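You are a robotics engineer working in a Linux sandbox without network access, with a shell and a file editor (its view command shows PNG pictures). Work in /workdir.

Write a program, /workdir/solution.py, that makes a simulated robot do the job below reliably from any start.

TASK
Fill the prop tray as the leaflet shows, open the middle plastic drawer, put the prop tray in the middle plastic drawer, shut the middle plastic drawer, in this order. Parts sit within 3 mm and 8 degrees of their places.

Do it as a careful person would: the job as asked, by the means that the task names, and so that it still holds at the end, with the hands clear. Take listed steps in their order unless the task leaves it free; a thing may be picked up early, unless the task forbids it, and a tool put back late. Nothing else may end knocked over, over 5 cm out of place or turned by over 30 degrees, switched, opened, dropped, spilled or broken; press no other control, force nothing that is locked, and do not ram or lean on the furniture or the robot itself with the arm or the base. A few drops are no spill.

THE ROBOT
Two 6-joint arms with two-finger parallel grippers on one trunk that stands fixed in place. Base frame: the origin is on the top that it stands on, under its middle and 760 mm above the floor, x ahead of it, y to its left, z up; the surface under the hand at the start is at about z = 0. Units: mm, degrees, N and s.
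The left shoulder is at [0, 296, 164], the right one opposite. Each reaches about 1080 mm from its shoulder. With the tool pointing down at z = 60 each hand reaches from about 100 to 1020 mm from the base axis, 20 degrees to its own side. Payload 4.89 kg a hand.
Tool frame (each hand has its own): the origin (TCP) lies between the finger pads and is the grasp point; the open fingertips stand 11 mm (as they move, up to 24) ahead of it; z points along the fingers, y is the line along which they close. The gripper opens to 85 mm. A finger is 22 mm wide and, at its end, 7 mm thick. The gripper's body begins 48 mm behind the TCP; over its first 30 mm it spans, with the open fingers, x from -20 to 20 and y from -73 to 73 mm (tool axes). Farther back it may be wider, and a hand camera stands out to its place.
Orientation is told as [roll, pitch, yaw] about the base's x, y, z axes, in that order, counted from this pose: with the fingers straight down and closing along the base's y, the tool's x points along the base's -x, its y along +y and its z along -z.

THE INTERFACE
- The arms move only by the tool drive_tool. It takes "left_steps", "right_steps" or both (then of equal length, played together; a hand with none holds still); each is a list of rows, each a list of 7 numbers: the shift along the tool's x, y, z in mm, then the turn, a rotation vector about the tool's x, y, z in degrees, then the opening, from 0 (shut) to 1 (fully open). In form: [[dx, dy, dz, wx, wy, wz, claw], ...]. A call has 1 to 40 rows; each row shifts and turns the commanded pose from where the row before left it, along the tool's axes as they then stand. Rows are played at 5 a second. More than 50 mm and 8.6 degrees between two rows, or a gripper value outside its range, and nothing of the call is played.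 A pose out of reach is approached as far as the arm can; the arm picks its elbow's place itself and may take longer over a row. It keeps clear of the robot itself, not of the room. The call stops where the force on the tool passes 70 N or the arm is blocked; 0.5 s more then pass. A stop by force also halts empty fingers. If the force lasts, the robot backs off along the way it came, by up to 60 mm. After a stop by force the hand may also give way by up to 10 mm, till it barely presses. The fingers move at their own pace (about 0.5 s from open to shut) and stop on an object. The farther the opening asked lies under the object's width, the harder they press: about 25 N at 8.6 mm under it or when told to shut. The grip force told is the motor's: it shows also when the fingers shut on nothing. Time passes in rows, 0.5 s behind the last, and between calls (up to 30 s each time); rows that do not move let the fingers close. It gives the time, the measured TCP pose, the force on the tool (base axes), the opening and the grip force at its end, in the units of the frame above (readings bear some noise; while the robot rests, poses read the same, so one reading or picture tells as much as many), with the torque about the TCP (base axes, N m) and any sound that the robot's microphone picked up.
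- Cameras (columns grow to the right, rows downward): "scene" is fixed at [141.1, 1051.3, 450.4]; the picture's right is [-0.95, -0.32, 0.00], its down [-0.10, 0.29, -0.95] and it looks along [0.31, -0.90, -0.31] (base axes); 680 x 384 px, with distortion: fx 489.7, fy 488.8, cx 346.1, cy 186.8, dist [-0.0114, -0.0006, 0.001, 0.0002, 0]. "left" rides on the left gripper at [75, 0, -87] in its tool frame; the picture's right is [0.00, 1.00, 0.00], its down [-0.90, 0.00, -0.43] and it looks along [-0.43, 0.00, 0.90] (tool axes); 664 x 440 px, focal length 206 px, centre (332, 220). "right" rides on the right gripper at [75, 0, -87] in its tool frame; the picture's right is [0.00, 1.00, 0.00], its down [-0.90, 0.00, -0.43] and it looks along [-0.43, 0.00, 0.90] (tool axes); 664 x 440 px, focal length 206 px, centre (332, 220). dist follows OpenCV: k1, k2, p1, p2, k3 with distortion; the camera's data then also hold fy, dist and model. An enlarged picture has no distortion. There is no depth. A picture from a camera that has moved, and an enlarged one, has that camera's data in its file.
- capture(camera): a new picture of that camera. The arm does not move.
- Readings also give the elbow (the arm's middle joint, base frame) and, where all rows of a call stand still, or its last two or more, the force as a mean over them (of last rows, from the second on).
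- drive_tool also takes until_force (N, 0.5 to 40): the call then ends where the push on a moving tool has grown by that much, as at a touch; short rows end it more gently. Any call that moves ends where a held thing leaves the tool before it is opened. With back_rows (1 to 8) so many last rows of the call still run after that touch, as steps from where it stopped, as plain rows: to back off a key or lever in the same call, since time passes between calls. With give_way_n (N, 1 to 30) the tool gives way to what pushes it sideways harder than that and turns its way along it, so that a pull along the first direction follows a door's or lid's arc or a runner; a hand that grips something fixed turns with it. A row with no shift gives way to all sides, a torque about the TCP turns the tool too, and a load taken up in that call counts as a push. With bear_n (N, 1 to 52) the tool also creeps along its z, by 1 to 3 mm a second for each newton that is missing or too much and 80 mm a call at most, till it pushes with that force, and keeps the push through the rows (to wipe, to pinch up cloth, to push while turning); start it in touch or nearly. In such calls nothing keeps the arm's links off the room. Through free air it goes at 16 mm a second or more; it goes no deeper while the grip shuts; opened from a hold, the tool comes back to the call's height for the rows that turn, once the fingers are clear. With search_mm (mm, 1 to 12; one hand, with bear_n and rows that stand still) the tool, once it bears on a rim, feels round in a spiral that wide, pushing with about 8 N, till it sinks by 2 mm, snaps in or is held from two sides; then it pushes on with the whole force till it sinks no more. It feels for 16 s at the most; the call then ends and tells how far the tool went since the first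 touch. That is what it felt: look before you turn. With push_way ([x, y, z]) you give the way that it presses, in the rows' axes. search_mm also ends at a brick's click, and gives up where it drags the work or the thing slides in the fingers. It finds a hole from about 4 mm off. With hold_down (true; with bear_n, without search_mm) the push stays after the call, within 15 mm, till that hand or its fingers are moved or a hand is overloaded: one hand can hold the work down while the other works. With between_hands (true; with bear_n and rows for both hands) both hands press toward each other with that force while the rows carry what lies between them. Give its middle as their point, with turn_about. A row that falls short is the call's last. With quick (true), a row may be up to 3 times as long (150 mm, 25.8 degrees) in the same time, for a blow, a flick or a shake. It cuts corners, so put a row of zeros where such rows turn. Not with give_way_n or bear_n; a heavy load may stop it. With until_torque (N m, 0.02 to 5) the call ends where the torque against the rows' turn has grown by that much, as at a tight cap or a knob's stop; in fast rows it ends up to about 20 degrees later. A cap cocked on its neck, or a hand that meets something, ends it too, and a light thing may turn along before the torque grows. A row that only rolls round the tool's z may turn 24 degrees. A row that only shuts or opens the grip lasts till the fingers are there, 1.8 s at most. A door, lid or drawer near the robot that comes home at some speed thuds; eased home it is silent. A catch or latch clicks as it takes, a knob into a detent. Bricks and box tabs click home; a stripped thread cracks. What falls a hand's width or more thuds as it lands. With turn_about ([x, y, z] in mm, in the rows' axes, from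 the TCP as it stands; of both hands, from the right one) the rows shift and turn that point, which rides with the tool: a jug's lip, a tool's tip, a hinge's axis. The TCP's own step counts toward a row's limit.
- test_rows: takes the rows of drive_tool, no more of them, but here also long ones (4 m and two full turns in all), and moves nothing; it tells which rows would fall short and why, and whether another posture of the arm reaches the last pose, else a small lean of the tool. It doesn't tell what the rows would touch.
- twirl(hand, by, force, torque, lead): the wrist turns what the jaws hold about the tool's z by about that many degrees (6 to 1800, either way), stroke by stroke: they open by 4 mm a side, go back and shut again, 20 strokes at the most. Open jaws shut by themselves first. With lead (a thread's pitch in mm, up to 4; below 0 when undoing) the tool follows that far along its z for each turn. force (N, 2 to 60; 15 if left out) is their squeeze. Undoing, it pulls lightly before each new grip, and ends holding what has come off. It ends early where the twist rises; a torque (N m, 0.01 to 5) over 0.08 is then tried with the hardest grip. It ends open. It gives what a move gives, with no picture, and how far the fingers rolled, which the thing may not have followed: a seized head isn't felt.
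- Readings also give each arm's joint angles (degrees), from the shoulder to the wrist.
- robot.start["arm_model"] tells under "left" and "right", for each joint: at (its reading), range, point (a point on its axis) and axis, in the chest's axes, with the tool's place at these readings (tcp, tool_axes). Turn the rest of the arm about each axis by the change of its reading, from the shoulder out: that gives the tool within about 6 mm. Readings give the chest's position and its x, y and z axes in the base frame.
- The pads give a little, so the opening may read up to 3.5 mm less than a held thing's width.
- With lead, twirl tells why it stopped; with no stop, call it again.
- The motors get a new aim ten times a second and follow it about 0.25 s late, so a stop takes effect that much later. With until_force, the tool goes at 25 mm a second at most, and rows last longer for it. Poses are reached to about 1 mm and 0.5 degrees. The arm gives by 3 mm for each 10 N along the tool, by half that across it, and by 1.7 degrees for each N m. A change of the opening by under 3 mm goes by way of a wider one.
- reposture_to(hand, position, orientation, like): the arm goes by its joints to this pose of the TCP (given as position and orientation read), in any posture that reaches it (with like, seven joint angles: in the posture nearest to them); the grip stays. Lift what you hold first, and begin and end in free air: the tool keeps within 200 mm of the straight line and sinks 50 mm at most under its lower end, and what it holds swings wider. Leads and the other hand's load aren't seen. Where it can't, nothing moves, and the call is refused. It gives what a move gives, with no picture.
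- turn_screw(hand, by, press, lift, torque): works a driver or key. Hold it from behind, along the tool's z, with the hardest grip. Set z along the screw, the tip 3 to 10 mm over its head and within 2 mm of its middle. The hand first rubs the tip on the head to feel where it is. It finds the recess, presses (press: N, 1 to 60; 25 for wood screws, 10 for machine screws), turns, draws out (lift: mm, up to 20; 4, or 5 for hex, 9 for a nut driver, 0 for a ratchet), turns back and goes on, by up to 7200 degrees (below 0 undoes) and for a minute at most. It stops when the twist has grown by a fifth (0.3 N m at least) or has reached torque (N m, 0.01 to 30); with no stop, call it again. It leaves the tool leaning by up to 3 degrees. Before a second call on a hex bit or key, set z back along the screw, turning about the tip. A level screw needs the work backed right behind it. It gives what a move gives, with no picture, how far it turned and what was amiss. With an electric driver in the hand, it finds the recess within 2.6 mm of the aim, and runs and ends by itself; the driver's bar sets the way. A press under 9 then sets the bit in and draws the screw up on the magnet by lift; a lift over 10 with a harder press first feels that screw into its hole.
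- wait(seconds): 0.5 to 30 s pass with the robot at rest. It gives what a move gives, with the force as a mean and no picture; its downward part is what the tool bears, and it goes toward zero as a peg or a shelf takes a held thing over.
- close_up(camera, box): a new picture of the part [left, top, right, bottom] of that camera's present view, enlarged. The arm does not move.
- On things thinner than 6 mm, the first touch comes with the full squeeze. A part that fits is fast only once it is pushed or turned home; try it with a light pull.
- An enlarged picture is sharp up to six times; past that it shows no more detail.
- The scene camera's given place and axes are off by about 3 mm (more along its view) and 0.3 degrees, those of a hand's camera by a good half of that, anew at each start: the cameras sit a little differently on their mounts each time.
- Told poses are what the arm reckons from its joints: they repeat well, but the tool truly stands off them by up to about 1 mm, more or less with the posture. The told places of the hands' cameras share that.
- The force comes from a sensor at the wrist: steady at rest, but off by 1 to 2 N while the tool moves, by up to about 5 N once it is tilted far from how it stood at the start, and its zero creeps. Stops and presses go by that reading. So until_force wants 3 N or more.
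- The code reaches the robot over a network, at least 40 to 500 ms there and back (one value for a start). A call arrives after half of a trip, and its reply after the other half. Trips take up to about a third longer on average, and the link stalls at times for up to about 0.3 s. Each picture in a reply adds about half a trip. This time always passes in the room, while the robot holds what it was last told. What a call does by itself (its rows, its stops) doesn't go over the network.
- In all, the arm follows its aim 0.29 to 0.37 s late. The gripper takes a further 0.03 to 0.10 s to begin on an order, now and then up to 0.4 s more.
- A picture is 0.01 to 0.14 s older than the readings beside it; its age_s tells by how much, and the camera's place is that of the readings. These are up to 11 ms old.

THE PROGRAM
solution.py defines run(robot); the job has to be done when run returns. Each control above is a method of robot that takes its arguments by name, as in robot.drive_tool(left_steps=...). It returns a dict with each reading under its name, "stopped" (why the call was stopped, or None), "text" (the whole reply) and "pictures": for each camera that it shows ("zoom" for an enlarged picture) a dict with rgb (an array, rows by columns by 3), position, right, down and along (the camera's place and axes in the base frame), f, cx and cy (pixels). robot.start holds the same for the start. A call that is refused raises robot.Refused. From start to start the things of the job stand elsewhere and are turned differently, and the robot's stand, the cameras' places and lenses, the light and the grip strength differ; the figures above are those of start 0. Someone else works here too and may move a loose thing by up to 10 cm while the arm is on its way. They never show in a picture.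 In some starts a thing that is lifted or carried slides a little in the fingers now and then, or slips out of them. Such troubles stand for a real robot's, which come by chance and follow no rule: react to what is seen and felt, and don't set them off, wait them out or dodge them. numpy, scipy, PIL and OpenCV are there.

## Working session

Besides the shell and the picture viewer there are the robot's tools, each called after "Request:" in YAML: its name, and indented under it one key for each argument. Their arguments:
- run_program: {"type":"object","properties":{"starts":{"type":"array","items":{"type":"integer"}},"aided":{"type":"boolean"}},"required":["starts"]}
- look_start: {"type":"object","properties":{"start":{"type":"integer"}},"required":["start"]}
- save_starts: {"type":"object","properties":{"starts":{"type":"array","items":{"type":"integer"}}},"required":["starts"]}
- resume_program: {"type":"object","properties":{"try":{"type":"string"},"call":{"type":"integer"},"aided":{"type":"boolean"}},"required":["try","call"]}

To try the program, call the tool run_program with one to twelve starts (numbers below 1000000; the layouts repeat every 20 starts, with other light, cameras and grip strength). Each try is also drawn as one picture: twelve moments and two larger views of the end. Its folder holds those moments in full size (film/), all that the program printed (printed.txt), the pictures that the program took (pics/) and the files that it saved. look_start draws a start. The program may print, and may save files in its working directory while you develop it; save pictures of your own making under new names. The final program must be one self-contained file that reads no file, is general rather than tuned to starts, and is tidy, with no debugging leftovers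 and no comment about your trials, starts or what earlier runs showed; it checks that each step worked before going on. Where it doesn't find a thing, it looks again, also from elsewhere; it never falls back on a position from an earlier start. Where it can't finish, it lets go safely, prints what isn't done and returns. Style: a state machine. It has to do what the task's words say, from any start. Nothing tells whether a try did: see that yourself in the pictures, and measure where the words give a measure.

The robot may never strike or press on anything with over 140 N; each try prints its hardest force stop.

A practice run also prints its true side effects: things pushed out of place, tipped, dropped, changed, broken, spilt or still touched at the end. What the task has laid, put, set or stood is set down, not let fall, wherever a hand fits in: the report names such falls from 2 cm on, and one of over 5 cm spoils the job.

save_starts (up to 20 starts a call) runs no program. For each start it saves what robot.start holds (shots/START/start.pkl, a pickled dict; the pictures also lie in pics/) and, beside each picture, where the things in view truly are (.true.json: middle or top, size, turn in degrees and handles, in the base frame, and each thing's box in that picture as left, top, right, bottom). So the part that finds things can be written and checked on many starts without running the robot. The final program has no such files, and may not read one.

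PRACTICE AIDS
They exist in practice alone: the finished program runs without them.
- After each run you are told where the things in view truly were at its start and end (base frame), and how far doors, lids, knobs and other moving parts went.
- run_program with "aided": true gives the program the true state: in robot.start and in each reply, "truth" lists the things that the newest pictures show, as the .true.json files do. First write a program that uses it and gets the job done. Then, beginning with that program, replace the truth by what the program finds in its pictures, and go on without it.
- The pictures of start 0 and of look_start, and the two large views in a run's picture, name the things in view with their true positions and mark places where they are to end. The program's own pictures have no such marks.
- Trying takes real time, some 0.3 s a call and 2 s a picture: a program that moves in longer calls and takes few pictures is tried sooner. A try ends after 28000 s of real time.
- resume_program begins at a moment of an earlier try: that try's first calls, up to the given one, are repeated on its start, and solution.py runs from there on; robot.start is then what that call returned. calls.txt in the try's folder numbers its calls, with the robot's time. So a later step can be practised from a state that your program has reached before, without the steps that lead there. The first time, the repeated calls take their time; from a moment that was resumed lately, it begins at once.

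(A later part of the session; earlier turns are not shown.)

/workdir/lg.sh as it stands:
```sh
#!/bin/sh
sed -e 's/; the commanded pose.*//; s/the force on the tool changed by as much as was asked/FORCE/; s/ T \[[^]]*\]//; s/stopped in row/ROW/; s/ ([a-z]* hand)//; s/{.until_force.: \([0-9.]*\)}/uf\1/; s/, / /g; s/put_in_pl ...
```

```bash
                     and room_for(hand, FULL_GAP).allows([backed_off(pose), backed_off(pose, 140)], 5)]
            if not hands or (aside := leeway(fittings, hand_balls(gap), [pose, pose @ shift(z=-10)])) < 0.5:
                continue
            again = sum(apart(pose, old) < 6 and askew(pose, old) < 12 for old in self.missed)
            cost = (25 * self.scene.crowding(apply(pose, finger_skin(gap)), taken) + 150 * again + 20 - play
                    + abs(pitch) + 2 * abs(roll) + abs(slide) + 5 * higher + 15 * max(0, 3 - aside))
            for hand in hands:
                room = room_for(hand, gap)
                direct = kind is self.place.kind and pitch == roll == slide == 0 and bool(self.placings(room, tool))
                yield (cost + 100 * (not direct) + 2 * max(0, 25 - room.clearance(pose)) + 8 * (hand != self.hand)
                       + abs(length(pose[:2, 3] - room.arm.base[:2]) - 480) / 20,
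                       Grasp(hand, kind, thing, tool, width, gap, direct))

    def choose_grasp(self, parts):
        """The best way to take any of these parts (form and pose), or None."""
        options = []
        for rank, (kind, thing) in enumerate(parts):
            spare = any(apart(thing, pose) < 30 for pose in self.scene.spares)
            for cost, grasp in self.grasps(kind, thing):
                if grasp.tool[2, 2] > -0.99 and any(option[0] < 100 for option in options):
                    break
                options.append((cost + 15 * rank + 1000 * spare, grasp))
        for cost, grasp in sorted(options, key=lambda option: option[0])[:40]:
            pose = grasp.thing @ grasp.tool
            if self.can_bring(grasp.hand, backed_off(pose)) and (
                    not grasp.direct or self.way_to_tray(grasp, backed_off(pose, 110))):
                print("   grasp", grasp.kind.name, grasp.hand, round(cost), grasp.direct, grasp.gap, np.round(grasp.thing[:3, 3]), np.round(grasp.tool[:3, 3]))
                return grasp
        return None

    def sight(self, kind, thing):
        """Where the thing under the hand is now, or None."""
        view, screens = self.rig.look(self.hand, bounds(kind, thing, 20)), self.scene.screens()
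        near = [] if self.stray or kind in STRIPS else [
            pose for pose in find_toys([view], kind, screens) if apart(pose, thing) < 60]
        if kind in DIVIDERS:
            fit = fit_divider([view], kind, thing, reach=6)
        else:
            fit = fit_part([view], kind, near[0] if near else thing, hidden=screens[:2])
        print("   sight", np.round([*(inverse(thing) @ fit.pose)[:2, 3], yaw_of(inverse(thing) @ fit.pose), fit.support], 2))
        return nearest_turn(kind, fit.pose, thing) if near or fit.support > 0.65 else None

    def pick(self):
        rig, scene = self.rig, self.scene
        stock = scene.stock.setdefault(self.place.kind, [])
        grasp = self.choose_grasp([self.stray] if self.stray else [(self.place.kind, pose) for pose in stock])
        if grasp is None:
            if self.stray:
                return State.SLIDE_CLEAR
            raise Trouble(f"no {self.place.kind.name} is in sight and in reach")
        hand, kind = grasp.hand, grasp.kind
        stock[:] = [pose for pose in stock if apart(pose, grasp.thing) > 10]
        if kind not in STRIPS:
            scene.spares += stock
        self.bring(hand, backed_off(grasp.thing @ grasp.tool))
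        thing = self.sight(kind, grasp.thing)
        if thing is not None and max(apart(thing, grasp.thing), askew(thing, grasp.thing)) > 8:
            self.stray = kind, thing
            return State.PICK
        self.missed.append(grasp.thing @ grasp.tool)
        self.lost[self.place.kind], self.stray = grasp.thing[:3, 3], None
        if thing is None:
            raise Trouble(f"the {kind.name} is not where it was")
        pose = thing @ grasp.tool
        rig.opening[hand] = grasp.gap
        self.expect_free(rig.move(hand, backed_off(pose, 90), 3))
        if kind in TOPPLED.values():
            thing = shift(z=self.touch_down(pose) + 0.4) @ thing
            rig.move(hand, thing @ grasp.tool)
        else:
            self.feel_to(pose)
        rig.grip(hand, 0)
        if not max(grasp.width - 6, 1.5) < rig.gap(hand) < grasp.width + 5:
            raise Trouble(f"the fingers did not close on the {kind.name}")
        self.grasp = replace(grasp, thing=thing, tool=inverse(thing) @ rig.pose(hand))
        self.missed.pop()
        del self.lost[self.place.kind]
        self.expect_free(rig.move(hand, shift(z=12) @ pose, 6))
        self.expect_free(rig.move(hand, backed_off(shift(z=12) @ pose, 110)))
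        self.expect_held()
        return State.PLACE if grasp.direct else State.SET_ASIDE if kind is self.place.kind else State.HAND_OVER

    def tool_in_part(self):
        """Look how the part sits in the fingers now.  Returns the tool's pose in its frame."""
        rig, kind, tool = self.rig, self.grasp.kind, self.grasp.tool
        view = rig.look(self.hand, bounds(kind, rig.pose(self.hand) @ inverse(tool), 12))
        thing = view.tool @ inverse(tool)
        if kind in DIVIDERS:
            fit = fit_outline([view], kind.hulls, "redness", thing, (10, 0.3, 0, 0, 0, 0.3), 5, within=0.6)
        else:
            fit = fit_part([view], kind, thing, (4, 1, 1, 0, 1, 4))
        print("   held", kind.name, np.round([*(inverse(thing) @ fit.pose)[:3, 3], *rotation_of(inverse(thing) @ fit.pose), fit.support, fit.seen], 2))
        slide = inverse(thing) @ fit.pose if fit.support > 0.6 else np.eye(4)
        if abs(slide[2, 3]) < 3.5:
            slide = shift(*tool[:3, 0] * (tool[:3, 0] @ slide[:3, 3])) @ turn(z=yaw_of(slide))
        return inverse(slide) @ tool

    def put_in_place(self):
        grasp, kind, rig, hand, scene = self.grasp, self.grasp.kind, self.rig, self.hand, self.scene
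        way = self.way_to_tray(grasp, rig.aim[hand])
        if way is None:
            raise Trouble(f"no way to the tray with the {kind.name}")
        route, place = way
        self.expect_free(rig.follow(hand, route))
        self.locate_tray([bounds(kind, rig.pose(hand) @ inverse(grasp.tool), 3)])
        self.expect_free(rig.move(hand, shift(z=62) @ scene.tray @ place @ grasp.tool))
        self.expect_held()
        tool = self.tool_in_part()
        if kind in DIVIDERS:
            self.slot_in(scene.tray @ place, tool)
        else:
            pose = self.clear_of_dividers(scene.tray @ place @ shift(-kind.settle) @ tool, rig.gap(hand) + 3.3)
            self.come_down(pose, (26, 9))
            self.set_down(pose)
        scene.filled[self.place] = np.eye(4)
        return State.INSPECT

'''
mid=sc(mid)
mid=mid[:mid.index('    @staticmethod\n    def tips_on')]+mid[mid.index('    def adjust(self)'):mid.index('    def drag(self')]
mid=mid.replace('self.tips_on','tips_on').replace('''            depth = self.press(top, 8)
''','''            rig.grip(hand, 0)
            depth = self.touch_down(top, 8)
''').replace('''                raise Trouble("the divider does not go home")''','''                self.lost[self.place.kind] = target[:3, 3]
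                raise Trouble("the divider does not go home")''')
stow='''    def stow(self):
        """Carry the tray into the drawer, if possible with the toys that roll at the front, within reach."""
        rig, scene, drawer = self.rig, self.scene, self.locate_drawer()
        body = balls(box(np.linspace(-92, 92, 7), np.linspace(-74, 74, 6), (15, 40)), 15)
        for spin, hand in itertools.product((90, -90), (self.hand, OTHER[self.hand])):
            tool = TRAY_TAB @ turn(z=spin) @ DOWN @ shift(z=-tip_reach(6))
            end = drawer @ TRAY_STOWED @ turn(z=-spin)
            above = shift(*-28 * drawer[:2, 0], 85) @ end
            lookout = self.over_tray(lean_and_twist(scene.tray @ tool)[1])
            room = self.free_room(hand, 6, load=moved(inverse(tool), body))
            route = room.route(shift(z=20) @ scene.tray @ tool, above @ tool)
            if (route and self.can_bring(hand, lookout)
                    and self.free_room(hand, 22, without=("drawer",)).allows([scene.tray @ tool, end @ tool], 3)):
                break
        else:
            raise Trouble("no hand can take the tray to the drawer")
        self.bring(hand, lookout)
        planned = scene.tray
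        self.locate_tray()
        if apart(planned, scene.tray) > 4 or askew(planned, scene.tray) > 2:
            return State.INSPECT
        rig.opening[hand] = 20
        self.expect_free(rig.move(hand, shift(z=40) @ scene.tray @ tool, 12))
        self.come_down(scene.tray @ tool, (15, 0))
        rig.grip(hand, 0)
        if not 3 < rig.gap(hand) < 10:
            raise Trouble("the fingers did not close on the tray's tab")
        self.carry_tray([shift(z=20) @ rig.aim[hand], *route], end)
        return State.INSPECT

    def carry_tray(self, route, end):
        """Take the tray along a route and set it down at the end pose, or back where it stood if it meets something."""
        rig, scene, hand = self.rig, self.scene, self.hand
        tool = inverse(scene.tray) @ rig.pose(hand)
        stopped = rig.glide(hand, route, 5)
        if not stopped:
            carried = rig.pose(hand) @ inverse(tool)
            fit = fit_tray([rig.look(hand)], carried, self.tall_toys(carried), (0.5, 3, 8, 3, 0, 0.5))
            print("   carried", np.round([*(inverse(carried) @ fit.pose)[:3, 3], *rotation_of(inverse(carried) @ fit.pose), fit.support, fit.seen], 2))
            if fit.support > 0.7:
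                tool = inverse(fit.pose) @ rig.pose(hand)
            route.append(shift(z=72) @ end @ tool)
            stopped = rig.glide(hand, [route[-1], shift(z=18) @ end @ tool], 5, until_force=5)
        if stopped and rig.holds(hand):
            rig.glide(hand, route[np.argmin([apart(pose, rig.pose(hand)) for pose in route])::-1], 5)
        elif length((rig.pose(hand) - end @ tool)[:2, 3]) < 35:
            scene.tray, self.stowed = end, True
        if rig.holds(hand):
            rig.move(hand, shift(z=-5) @ scene.tray @ tool, 1, until_force=4)
        print("   stowed", (inverse(end @ tool) @ rig.pose(hand))[:3, 3])
        self.let_go(12)
        self.expect_free(stopped)

'''
tail='''    # ---- when things go wrong, and the end

    def recover(self):
        """Get the hand clear, and choose where to take up the job again."""
        rig, hand = self.rig, self.hand
        if self.grasp is not None:
            if rig.holds(hand):
                self.expect_free(rig.move(hand, backed_off(rig.pose(hand), 110), 6))
                return State.SET_ASIDE
            self.lost[self.place.kind], self.grasp = rig.pose(hand)[:3, 3], None
        self.stray = None
        rig.grip(hand, max(rig.gap(hand) + 4, 8))
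        rig.move(hand, backed_off(rig.pose(hand) @ shift(z=-40 * (rig.pose(hand)[2, 3] < 250))), until_force=15)
        if self.stowed:
            return State.SHUT if self.visits[State.SHUT] or self.visits[State.RECOVER] > 2 else State.INSPECT
        return State.SEARCH if self.place and self.place.kind in self.lost else State.SURVEY

    def search(self):
        """Look from three sides for a part that has fallen or lies amiss."""
        scene, kind, views = self.scene, self.place.kind, []
        spot = shift(*self.lost.pop(kind)[:2])
        twist = lean_and_twist(self.rig.pose(self.hand))[1]
        for bearing in 40 * self.visits[State.SEARCH] + np.array([0, 120, 240]):
            self.hover(apply(spot @ turn(z=bearing), box((70,), (0,), (200, 290, 380))),
                       twist + np.array([0, 60, -60, 120, -120, 180]))
            views.append(self.rig.look(self.hand, apply(spot, upright((0, 170)))))
        screens = [*scene.screens(), *scene.settled_parts(), *(apply(pose, kind.points) for pose in scene.spares),
                   apply(scene.tray, TAB_BODY)]
        self.stray = find_stray(views, kind, spot[:3, 3], screens)
        return State.PICK if self.stray else State.SURVEY

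    def slide_clear(self):
        """Slide a flat part to where the fingers can get round it."""
        (kind, thing), scene = self.stray, self.scene
        self.lost[self.place.kind] = thing[:3, 3]
        fittings, (x, y, _) = scene.fittings(), np.array(kind.size) / 2
        edge = balls(frame((-x, x), (-y, y), 0, 13), 0)
        tools = [tips_on(kind, flat(along * x, across * y, spin) @ DOWN) for across, along, spin
                 in itertools.product((0, 0.6, -0.6), (0, 0.4, -0.4, 0.8, -0.8), (0, 180, 90, 270))]
        for far, bearing in itertools.product((20, 35, 55, 80, 110), yaw_of(thing) + np.arange(0, 360, 30)):
            way = [thing, *straight(thing, shift(*apply(turn(z=bearing), (far, 0, 0))) @ thing, 5)]
            if (leeway(fittings, edge, way) < min(leeway(fittings, edge, way[:1]), 1) - 1
                    or scene.crowding(apply(way[-1], edge[:, :3]), bounds(kind, thing, 4)) > 2
                    or not any(cost < 190 for cost, _ in self.grasps(kind, way[-1]))):
                continue
            for tool, hand in itertools.product(tools, (self.hand, OTHER[self.hand])):
                poses = [pose @ tool for pose in way]
                if (leeway(fittings, hand_balls(0), poses) > 1.5 and self.free_room(hand, 0).allows(poses)
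                        and all(apart(poses[0], old) > 4 for old in self.missed)
                        and self.can_bring(hand, poses[0] @ shift(z=-60), 0)):
                    print("   slide", far, round(bearing), np.round(tool[:2, 3]))
                    self.missed.append(poses[0])
                    self.hand = hand
                    self.drag(poses[0], poses[-1])
                    return State.SEARCH
        raise Trouble(f"the {kind.name} cannot be got at")

    def meetings(self):
        """Poses in which one hand shows a toppled divider to the other, with the grasp in which that one takes it."""
        grasp, kind, taker = self.grasp, self.place.kind, OTHER[self.hand]
        for x, y, yaw, flip, spin in itertools.product((400, 330, 470), (0, -80, 80), (0, 25, -25), (0, 180), (0, 180)):
            shown = flat(x, y, yaw + 90 - 90 * SIDE[self.hand], 150) @ turn(x=-45)
            pose, thing = shown @ turn(z=flip) @ grasp.tool, shown @ turn(x=90)
            held_at = (inverse(thing) @ pose)[0, 3]
            yield pose, Grasp(taker, kind, thing, tool_on(kind, spin, held_at - np.copysign(48, held_at)), 3, 24)

    def hand_over(self):
        """Pass a divider that is held by its edges to the other hand, which takes it by its faces."""
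        rig, giver, load = self.rig, self.hand, self.grasp.load
        for pose, grasp in self.meetings():
            end, room = grasp.thing @ grasp.tool, self.room(grasp.hand, grasp.gap, other_at=pose)
            if (self.free_room(grasp.hand, grasp.gap).allows([end])
                    and self.room(giver, load=load).allows([pose, pose @ shift(z=-90)])
                    and self.room(giver, load=load).route(rig.aim[giver], pose)
                    and room.route(rig.aim[grasp.hand], end @ shift(z=-80))):
                break
        else:
            raise Trouble("the hands cannot meet")
        self.travel(giver, pose, load)
        rig.grip(grasp.hand, grasp.gap)
        self.travel(grasp.hand, end @ shift(z=-80))
        stopped = rig.move(grasp.hand, end, 5, until_force=5)
        if not stopped:
            rig.grip(grasp.hand, 0)
        if rig.holds(grasp.hand) and rig.gap(grasp.hand) < 6:
            self.hand, self.grasp = grasp.hand, grasp
        idle = OTHER[self.hand]
        rig.grip(idle, 32)
        self.expect_free(rig.move(idle, rig.aim[idle] @ shift(z=-90), 10))
        self.park(idle)
        if self.hand == giver:
            raise Trouble("the other hand did not get the divider")
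        return State.SET_ASIDE

    def set_aside(self):
        """Lay a part that is held awkwardly on a free spot, from where it can be taken properly."""
        grasp, kind = self.grasp, self.grasp.kind
        room = self.free_room(self.hand, grasp.width + 10, load=grasp.load)
        rooms = [self.free_room(hand, kind.width + 20) for hand in HANDS]
        proper = [(other, tool) for other in rooms for tool in (tool_on(kind, 0), tool_on(kind, 180))
                  if self.placings(other, tool)]
        spots = self.scene.free_spots(max(kind.size[0] / 2 + 15, 60), self.rig.pose(self.hand)[:3, 3])
        for spot, extra in itertools.product(spots, (0, 45, -45, 90, -90)):
            thing = flat(*spot[:2], yaw_of(grasp.thing) + extra, kind.size[2] / 2)
            pose = thing @ grasp.tool
            if (room.allows([pose, shift(z=75) @ pose], 25)
                    and any(other.allows([thing @ tool, shift(z=110) @ thing @ tool], 25) for other, tool in proper)
                    and room.route(self.rig.aim[self.hand], shift(z=75) @ pose)):
                self.travel(self.hand, shift(z=75) @ pose, grasp.load)
                self.come_down(pose, (12,))
                self.set_down(shift(z=-4) @ pose if kind in STRIPS else pose)
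                self.stray = kind, thing
                return State.PICK
        raise Trouble(f"no free spot for the {kind.name}")

    def withdraw(self):
        """Put down what may still be held, and take the hands away."""
        if self.rig.holds(self.hand):
            self.rig.move(self.hand, at_height(self.rig.aim[self.hand], 20), 4, until_force=4)
            self.let_go(8)
        for hand in (self.hand, OTHER[self.hand]):
            self.park(hand)
        return State.END


def run(robot):
    Job(robot).run()
'''
open('src/50_job.py','w').write(new+mid+sc(drawer)+stow+sc(shut).replace('        self.pushes += 1\n','').replace('self.pushes','self.visits[State.SHUT]')+tail)
exec(open('dev/ed.py').read())
sub('import itertools\nfrom dataclasses import dataclass','import functools\nimport itertools\nfrom dataclasses import dataclass, replace')
sub('UP = np.array','SIDE = {"left": 1, "right": -1}\nUP = np.array')
span('    def force(self, hand):','    def follow(','''    def holds(self, hand):
        return self.gap(hand) > self.opening[hand] + 1.5

''')
w=open('dev/wrap.py').read()
for k in ('tray','cabinet','leaflet'): w=w.replace(f's.job.{k}',f's.job.scene.{k}')
w=w.replace("place=s.job.place and","rack=s.job.scene.rack, stock={k.name:list(v) for k,v in s.job.scene.stock.items()}, spares=list(s.job.scene.spares), filled=[LEAFLET.index(q) for q in s.job.scene.filled], place=s.job.place and")
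open('dev/wrap.py','w').write(w)
E
cat > dev/e13.py <<'E'
def experiment(job):
    """resumed just after a divider slipped"""
    job.place=LEAFLET[1]; spot=job.rig.pose('right')[:3,3]
    job.survey(); job.scene.filled[LEAFLET[0]]=np.eye(4); job.inspect(); job.lost[LONG]=spot
    orig=job.inspect
    def insp():
        s=orig()
        return State.END if len(job.scene.filled)>1 else s
    job.inspect=insp; globals()['PATIENCE']=14
    job.run(State.SEARCH)
E
python3 --version; ./build.sh dev dev/e13.py
```

```text
Python 3.13.15
1850 solution.py
```

Request:
resume_program:
  try: "018_start25"
  call: 49
  aided: true

```text
start 25: the program ran to its end; ended at 310 s after 93 calls; force stops 0; side effects: none; picture: runs/019_start25/film.png
truly, at the start (base frame, mm): prop tray middle [277.0, -7.0, 28.0], turned -132.0 degrees; long divider middle [458.0, 51.0, 22.0], turned -86.0 degrees; long divider middle [503.0, 54.0, 22.0], turned -86.0 degrees; short divider middle [548.0, 57.0, 22.0], turned -86.0 degrees; toy carrot middle [319.0, -376.0, 20.0], turned -4.0 degrees; toy eggplant middle [253.0, -190.0, 16.0], turned -16.0 degrees; toy pepper middle [584.0, -317.0, 22.0], turned -93.0 degrees; toy lemon middle [444.0, -429.0, 25.0], turned -179.0 degrees; flat wooden bar middle [581.0, -182.0, 8.0], turned -86.0 degrees; coffee pod middle [372.0, -261.0, 22.0], turned 126.0 degrees; toy carrot middle [361.0, 299.0, 20.0], turned 104.0 degrees; toy eggplant middle [468.0, 225.0, 16.0], turned 57.0 degrees; toy lemon middle [400.0, 493.0, 25.0], turned -75.0 degrees; coffee pod middle [248.0, 382.0, 22.0], turned -36.0 degrees; middle plastic drawer middle [748.0, -438.0, 136.0], slid to 0.0 (shut 0.0, open 210.0); middle plastic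 drawer inside top [711.0, -408.0, 122.0], turned -129.0 degrees
truly, at the end (base frame, mm): prop tray middle [266.0, -9.0, 28.0], turned -132.0 degrees; long divider middle [399.0, 68.0, 2.0], turned -76.0 degrees; long divider middle [315.0, 3.0, 14.0], turned -132.0 degrees; short divider middle [529.0, 60.0, 22.0], turned -83.0 degrees; toy carrot middle [319.0, -376.0, 20.0], turned -4.0 degrees; toy eggplant middle [253.0, -190.0, 16.0], turned -16.0 degrees; toy pepper middle [584.0, -317.0, 22.0], turned -93.0 degrees; toy lemon middle [444.0, -429.0, 25.0], turned -179.0 degrees; flat wooden bar middle [581.0, -182.0, 8.0], turned -86.0 degrees; coffee pod middle [372.0, -261.0, 22.0], turned 126.0 degrees; toy carrot middle [361.0, 299.0, 20.0], turned 104.0 degrees; toy eggplant middle [468.0, 225.0, 16.0], turned 57.0 degrees; toy lemon middle [400.0, 493.0, 25.0], turned -75.0 degrees; coffee pod middle [248.0, 382.0, 22.0], turned -36.0 degrees; middle plastic drawer middle [748.0, -438.0, 136.0], slid to 0.0 (shut 0.0, open 210.0); middle plastic drawer inside top [711.0, -408.0, 122.0], turned -129.0 degrees
truly, parts that move: middle plastic drawer slides from 0 (shut) to 210 (open) mm: 0 at the start, 0 to 0 on the way, 0 at the end
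PICK: the fingers did not close on the long divider
PICK: the fingers did not close on the long divider
PICK: the fingers did not close on the long divider
Not done: the long divider is not in its place; the short divider is not in its place; the eggplant is not in its place; the pepper is not in its place; the carrot is not in its place; the wooden bar
```

```bash
cd /workdir && ./lg.sh 019_start25 220 | grep -v '^     off' | head -120; wc -l src/*.py
```

```text
#1 100.9 experiment/survey/park/travel r n24  [407.9 -378.6 399.7] [0.1 -0.1 0.9] F [0.3 0.1 -0.8] gap 85.1 0.1 
#2 103.6 experiment/survey/bring/travel l n9  [340.1 240.4 400.2] [0.0 0.0 -0.1] F [0.5 0.0 0.4] gap 85.1 0.0 
#3 pic experiment/survey/_calibrate ('prop tray' [277.0 -7.0 28.0] -132.0 0) ('long divider' [428.0 48.0 2.0] -86.0 90) ('long divider' [325.0 4.0 14.0] -132.0 0) ('short divider' [548.0 57.0 22.0] -86.0 0) ('toy carrot'
   mount left [-3.29 -0.86  2.7   0.86]
#4 pic experiment/survey
#5 107.3 experiment/survey/bring/travel l n9  [560.4 215.1 399.8] [0.0 0.0 -0.1] F [0.1 -0.5 0.1] gap 85.1 0.0 
#6 pic experiment/survey
#7 110.8 experiment/survey/bring/park/travel l n11  [379.3 429.2 399.5] [0.0 0.0 0.0] F [0.0 0.0 -0.4] gap 85.1 0.1 
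#8 113.2 experiment/survey/bring/travel r n7  [339.8 -240.3 400.0] [-0.1 -0.1 -0.2] F [0.4 -0.1 0.3] gap 85.1 0.1 
#9 pic experiment/survey/_calibrate
   mount right [-1.73 -1.28  3.21  0.89]
#10 pic experiment/survey
#11 116.8 experiment/survey/bring/travel r n9  [560.5 -214.6 400.6] [0.0 -0.1 -0.2] F [0.3 0.4 -0.1] gap 85.1 0.0 
#12 pic experiment/survey
#13 121.2 experiment/survey/look_down_front/hover/bring/travel r n9  [670.3 -374.7 375.6] [0.2 -0.4 -39.2] F [0.5 1.2 0.1] gap 85.1 0.0 
#14 pic experiment/survey/look_down_front
#15 130.5 experiment/survey/hover/bring/travel r n15  [557.2 50.7 299.2] [0.0 0.0 0.2] F [0.7 -1.2 0.3] gap 85.1 0.2 
#16 pic experiment/survey
#17 134.2 experiment/inspect/go_over_tray/bring/travel r n11  [323.3 -8.5 160.1] [0.1 0.0 0.2] F [0.5 -0.1 0.0] gap 85.1 0.0 
#18 pic experiment/inspect/locate_tray
   tray [-0.09 -2.6  -0.51  1.    0.9 ]
   sits long divider [-0.01 -0.25 -0.24  0.98]
   state SEARCH
#19 137.3 experiment/search/hover/bring/travel r n8  [473.1 83.3 200.2] [0.0 0.1 0.2] F [0.5 -0.2 -0.1] gap 85.1 0.1 
#20 pic experiment/search
#21 140.2 experiment/search/hover/bring/travel r n7  [353.3 61.8 199.8] [0.1 0.0 0.2] F [0.3 0.1 -0.3] gap 85.1 0.1 
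#22 pic experiment/search
#23 143.0 experiment/search/hover/bring/travel r n7  [431.8 -31.0 200.3] [0.1 0.0 0.2] F [-0.1 0.2 -0.3] gap 85.1 0.0 
#24 pic experiment/search
   stray [(1.06 3 np.float64(427.5) np.float64(48.9) np.float64(1.5))]
   state PICK
   grasp long divider right 106 False 40 [427.  49.   2.] [-0.  0. 23.]
#25 151.8 experiment/pick/bring/travel r n15  [427.5 48.9 100.4] [0.0 0.1 94.2] F [0.2 -0.2 0.1] gap 85.1 0.1 
#26 pic experiment/pick/sight
   sight [0.2  0.12 0.   0.98]
#27 153.9 experiment/pick r n4  [427.6 49.1 90.4] [-0.1 0.1 94.1] F [-0.1 -0.2 0.4] gap 40.0 0.0 
#28 157.6 experiment/pick/touch_down r n13 uf5 [427.7 49.1 34.4] [-0.1 0.1 94.1] F [-0.8 0.2 1.2] gap 40.0 0.0 ROW 13: FORCE
#29 158.7 experiment/pick r n1  [427.4 49.9 34.2] [-0.1 0.1 93.6] F [0.0 -0.2 0.5] gap 40.0 0.7 
#30 160.5 experiment/pick/grip r n2  [427.5 50.0 35.7] [-0.1 0.0 93.6] F [0.7 0.2 3.8] gap 0.0 16.8 
PICK: the fingers did not close on the long divider
   state RECOVER
#31 166.6 experiment/recover/grip r n2  [426.7 50.0 36.0] [-0.2 0.0 93.6] F [0.1 -0.1 3.6] gap 7.9 0.0 
#32 170.2 experiment/recover r n5 uf15 [426.7 49.2 99.1] [-0.1 0.0 93.6] F [0.3 0.4 -0.1] gap 7.9 0.0 
   state SEARCH
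#33 172.0 experiment/search/hover/bring/grip r n2  [426.7 49.2 99.1] [-0.1 0.0 93.6] F [0.7 0.0 -0.6] gap 84.7 0.0 
#34 174.5 experiment/search/hover/bring/travel r n8  [435.0 192.9 199.7] [-0.1 0.1 93.6] F [0.3 0.1 -0.3] gap 84.7 0.0 
#35 pic experiment/search ('prop tray' [266.0 -9.0 28.0] -132.0 0) ('long divider' [410.0 47.0 2.0] -83.0 90) ('long divider' [315.0 3.0 14.0] -132.0 0) ('short divider' [529.0 60.0 22.0] -83.0 0)
#36 177.3 experiment/search/hover/bring/travel r n7  [357.3 99.7 199.8] [-0.1 0.0 93.6] F [0.5 0.8 -0.4] gap 84.7 0.1 
#37 pic experiment/search
#38 180.1 experiment/search/hover/bring/travel r n7  [476.4 78.3 199.8] [-0.1 0.0 93.6] F [-0.9 0.3 0.1] gap 84.7 0.1 
#39 pic experiment/search
   stray [(1.03 3 np.float64(409.1) np.float64(47.8) np.float64(1.5))]
   state PICK
   state SLIDE_CLEAR
   slide 20 157 [25.  6.]
#40 186.8 experiment/slide_clear/drag/bring/grip r n2  [476.3 78.5 199.9] [-0.1 0.0 93.6] F [-0.2 0.4 0.3] gap 0.0 20.6 
#41 189.1 experiment/slide_clear/drag/bring/travel r n7  [399.5 72.1 87.9] [0.1 0.2 97.0] F [0.2 -0.1 0.6] gap 0.0 19.6 
#42 192.5 experiment/slide_clear/drag/touch_down r n12 uf5 [399.7 72.3 31.2] [0.1 0.2 97.0] F [0.3 -0.1 0.2] gap 0.0 19.9 
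#43 195.6 experiment/slide_clear/drag/touch_down r n16 uf3.0 [399.7 72.1 26.5] [0.1 0.2 97.0] F [0.3 0.3 0.8] gap 0.0 16.9 ROW 12: FORCE
#44 198.7 experiment/slide_clear/drag r n11 uf12 [383.1 79.7 26.4] [-0.1 -0.1 97.0] F [1.2 -0.6 2.6] gap 0.0 20.1 
#45 200.2 experiment/slide_clear/drag r n3  [382.0 78.9 31.3] [0.1 -0.1 97.0] F [0.5 -0.2 -1.0] gap 0.0 19.6 
#46 202.0 experiment/slide_clear/drag r n4  [382.0 79.2 86.7] [0.0 -0.1 97.0] F [0.4 0.8 -0.2] gap 0.0 20.1 
   state SEARCH
#47 203.9 experiment/search/hover/bring/grip r n2  [382.0 79.2 86.7] [0.0 -0.1 97.0] F [0.7 0.6 -0.2] gap 85.1 0.1 
#48 206.3 experiment/search/hover/bring/travel r n7  [364.9 182.5 200.1] [0.1 -0.1 97.0] F [0.0 -0.3 0.3] gap 85.1 0.0 
#49 pic experiment/search ('long divider' [402.0 54.0 2.0] -76.0 90)
#50 209.1 experiment/search/hover/bring/travel r n7  [364.7 61.3 199.9] [0.0 -0.2 97.0] F [-0.1 0.3 0.1] gap 85.1 0.1 
#51 pic experiment/search
#52 211.8 experiment/search/hover/bring/travel r n7  [470.0 122.6 200.6] [0.1 -0.1 97.0] F [-0.6 0.2 -0.7] gap 85.1 0.0 
#53 pic experiment/search
   stray [(1.05 3 np.float64(401.5) np.float64(54.9) np.float64(1.5))]
   state PICK
   state SLIDE_CLEAR
   slide 20 104 [0. 0.]
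#54 219.3 experiment/slide_clear/drag/bring/grip r n2  [469.9 122.6 200.6] [0.0 -0.1 97.0] F [0.6 0.2 -0.6] gap 0.0 21.0 
#55 221.6 experiment/slide_clear/drag/bring/travel r n7  [402.2 54.7 86.4] [0.2 -0.2 103.5] F [0.2 0.4 0.0] gap 0.0 20.3 
#56 224.9 experiment/slide_clear/drag/touch_down r n12 uf5 [401.7 54.7 31.4] [0.2 -0.2 103.5] F [0.4 -0.6 0.4] gap 0.0 20.7 
#57 228.3 experiment/slide_clear/drag/touch_down r n16 uf3.0 [401.9 54.8 26.9] [0.2 -0.2 103.5] F [0.2 -0.1 1.0] gap 0.0 17.0 ROW 13: FORCE
#58 231.6 experiment/slide_clear/drag r n12 uf12 [396.6 74.9 26.8] [-0.3 -0.2 103.5] F [0.7 -0.5 2.6] gap 0.0 16.9 
#59 233.1 experiment/slide_clear/drag r n3  [396.5 74.6 31.0] [-0.4 0.3 103.6] F [0.4 0.1 -0.5] gap 0.0 20.6 
#60 234.9 experiment/slide_clear/drag r n4  [396.8 75.2 87.1] [-0.4 0.2 103.5] F [0.6 -0.3 -0.5] gap 0.0 20.3 
   state SEARCH
#61 236.8 experiment/search/hover/bring/grip r n2  [396.8 75.3 87.0] [-0.4 0.3 103.6] F [0.6 0.1 -0.7] gap 85.1 0.1 
#62 239.2 experiment/search/hover/bring/travel r n7  [317.6 151.9 200.0] [0.0 -0.1 103.5] F [0.3 -0.3 -0.7] gap 85.1 0.1 
#63 pic experiment/search ('long divider' [399.0 68.0 2.0] -76.0 90)
#64 242.0 experiment/search/hover/bring/travel r n7  [396.2 58.8 200.1] [0.0 -0.1 103.6] F [0.0 -0.1 0.0] gap 85.1 0.0 
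#65 pic experiment/search
#66 244.8 experiment/search/hover/bring/travel r n7  [436.7 173.3 199.8] [0.0 -0.1 103.6] F [-0.1 0.6 -0.4] gap 85.1 0.1 
#67 pic experiment/search
   stray [(1.04 3 np.float64(398.7) np.float64(69.1) np.float64(1.5))]
   state PICK
   grasp long divider right 182 False 26 [399.  69.   2.] [50.  0. 23.]
#68 252.8 experiment/pick/bring/travel r n7  [387.1 117.8 99.7] [0.0 -0.1 103.6] F [-0.1 0.7 -0.3] gap 85.1 0.1 
#69 pic experiment/pick/sight
   sight [ 0.17 -0.17  0.01  0.98]
#70 255.0 experiment/pick r n4  [386.7 118.8 89.5] [-0.1 -0.1 103.9] F [0.0 -0.3 0.0] gap 26.0 0.1 
#71 258.6 experiment/pick/touch_down r n13 uf5 [387.2 118.4 29.5] [-0.1 -0.1 103.9] F [-0.3 -1.3 2.7] gap 26.0 0.1 
#72 260.3 experiment/pick/touch_down r n17 uf3.0 [387.1 118.4 29.5] [-0.3 0.0 103.9] F [-0.1 0.1 1.0] gap 26.0 0.4 ROW 5: FORCE
#73 261.4 experiment/pick r n1  [387.4 118.6 29.7] [0.2 0.0 103.4] F [0.0 0.5 0.4] gap 26.0 0.2 
#74 263.0 experiment/pick/grip r n2  [387.4 118.6 29.6] [0.2 0.0 103.4] F [0.0 0.3 -0.3] gap 0.0 21.0 
PICK: the fingers did not close on the long divider
   state RECOVER
#75 264.5 experiment/recover/grip r n2  [387.4 118.6 29.7] [0.2 0.0 103.4] F [-0.1 -0.3 -0.1] gap 7.9 0.0 
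#76 268.2 experiment/recover r n5 uf15 [387.6 118.5 99.7] [0.2 0.0 103.4] F [1.1 -0.1 -0.8] gap 7.9 0.1 
   state SEARCH
#77 270.2 experiment/search/hover/bring/grip r n2  [387.6 118.5 99.7] [0.2 0.0 103.4] F [1.1 -0.2 -0.8] gap 85.1 0.1 
#78 272.6 experiment/search/hover/bring/travel r n7  [315.8 118.4 199.9] [0.1 0.0 103.4] F [0.4 0.1 -0.5] gap 85.1 0.0 
#79 pic experiment/search
#80 275.4 experiment/search/hover/bring/travel r n7  [434.9 97.6 199.8] [0.2 0.0 103.4] F [0.2 -0.1 -0.6] gap 85.1 0.0 
#81 pic experiment/search
#82 278.2 experiment/search/hover/bring/travel r n7  [393.3 211.1 200.0] [0.2 0.1 103.4] F [0.5 -0.4 -0.2] gap 85.1 0.0 
#83 pic experiment/search
   stray [(1.05 3 np.float64(398.7) np.float64(69.1) np.float64(1.5))]
   state PICK
   grasp long divider right 182 False 26 [399.  69.   2.] [50. -0. 23.]
#84 289.7 experiment/pick/bring/travel r n26  [387.7 117.9 101.3] [-0.1 0.1 -76.2] F [0.1 0.4 0.2] gap 85.1 0.1 
#85 pic experiment/pick/sight
   sight [ 0.04 -0.22 -0.03  0.94]
#86 291.9 experiment/pick r n4  [387.3 118.3 90.1] [-0.1 0.1 -76.1] F [0.1 0.5 -0.3] gap 26.4 0.0 
#87 295.5 experiment/pick/touch_down r n13 uf5 [387.3 118.5 29.7] [-0.1 0.1 -76.1] F [-0.2 -0.6 1.6] gap 26.4 0.1 
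   87 src/00_head.py
  109 src/10_shapes.py
  220 src/20_vision.py
  191 src/25_find.py
  198 src/30_arm.py
   99 src/40_rig.py
   83 src/45_scene.py
  810 src/50_job.py
 1797 total
```

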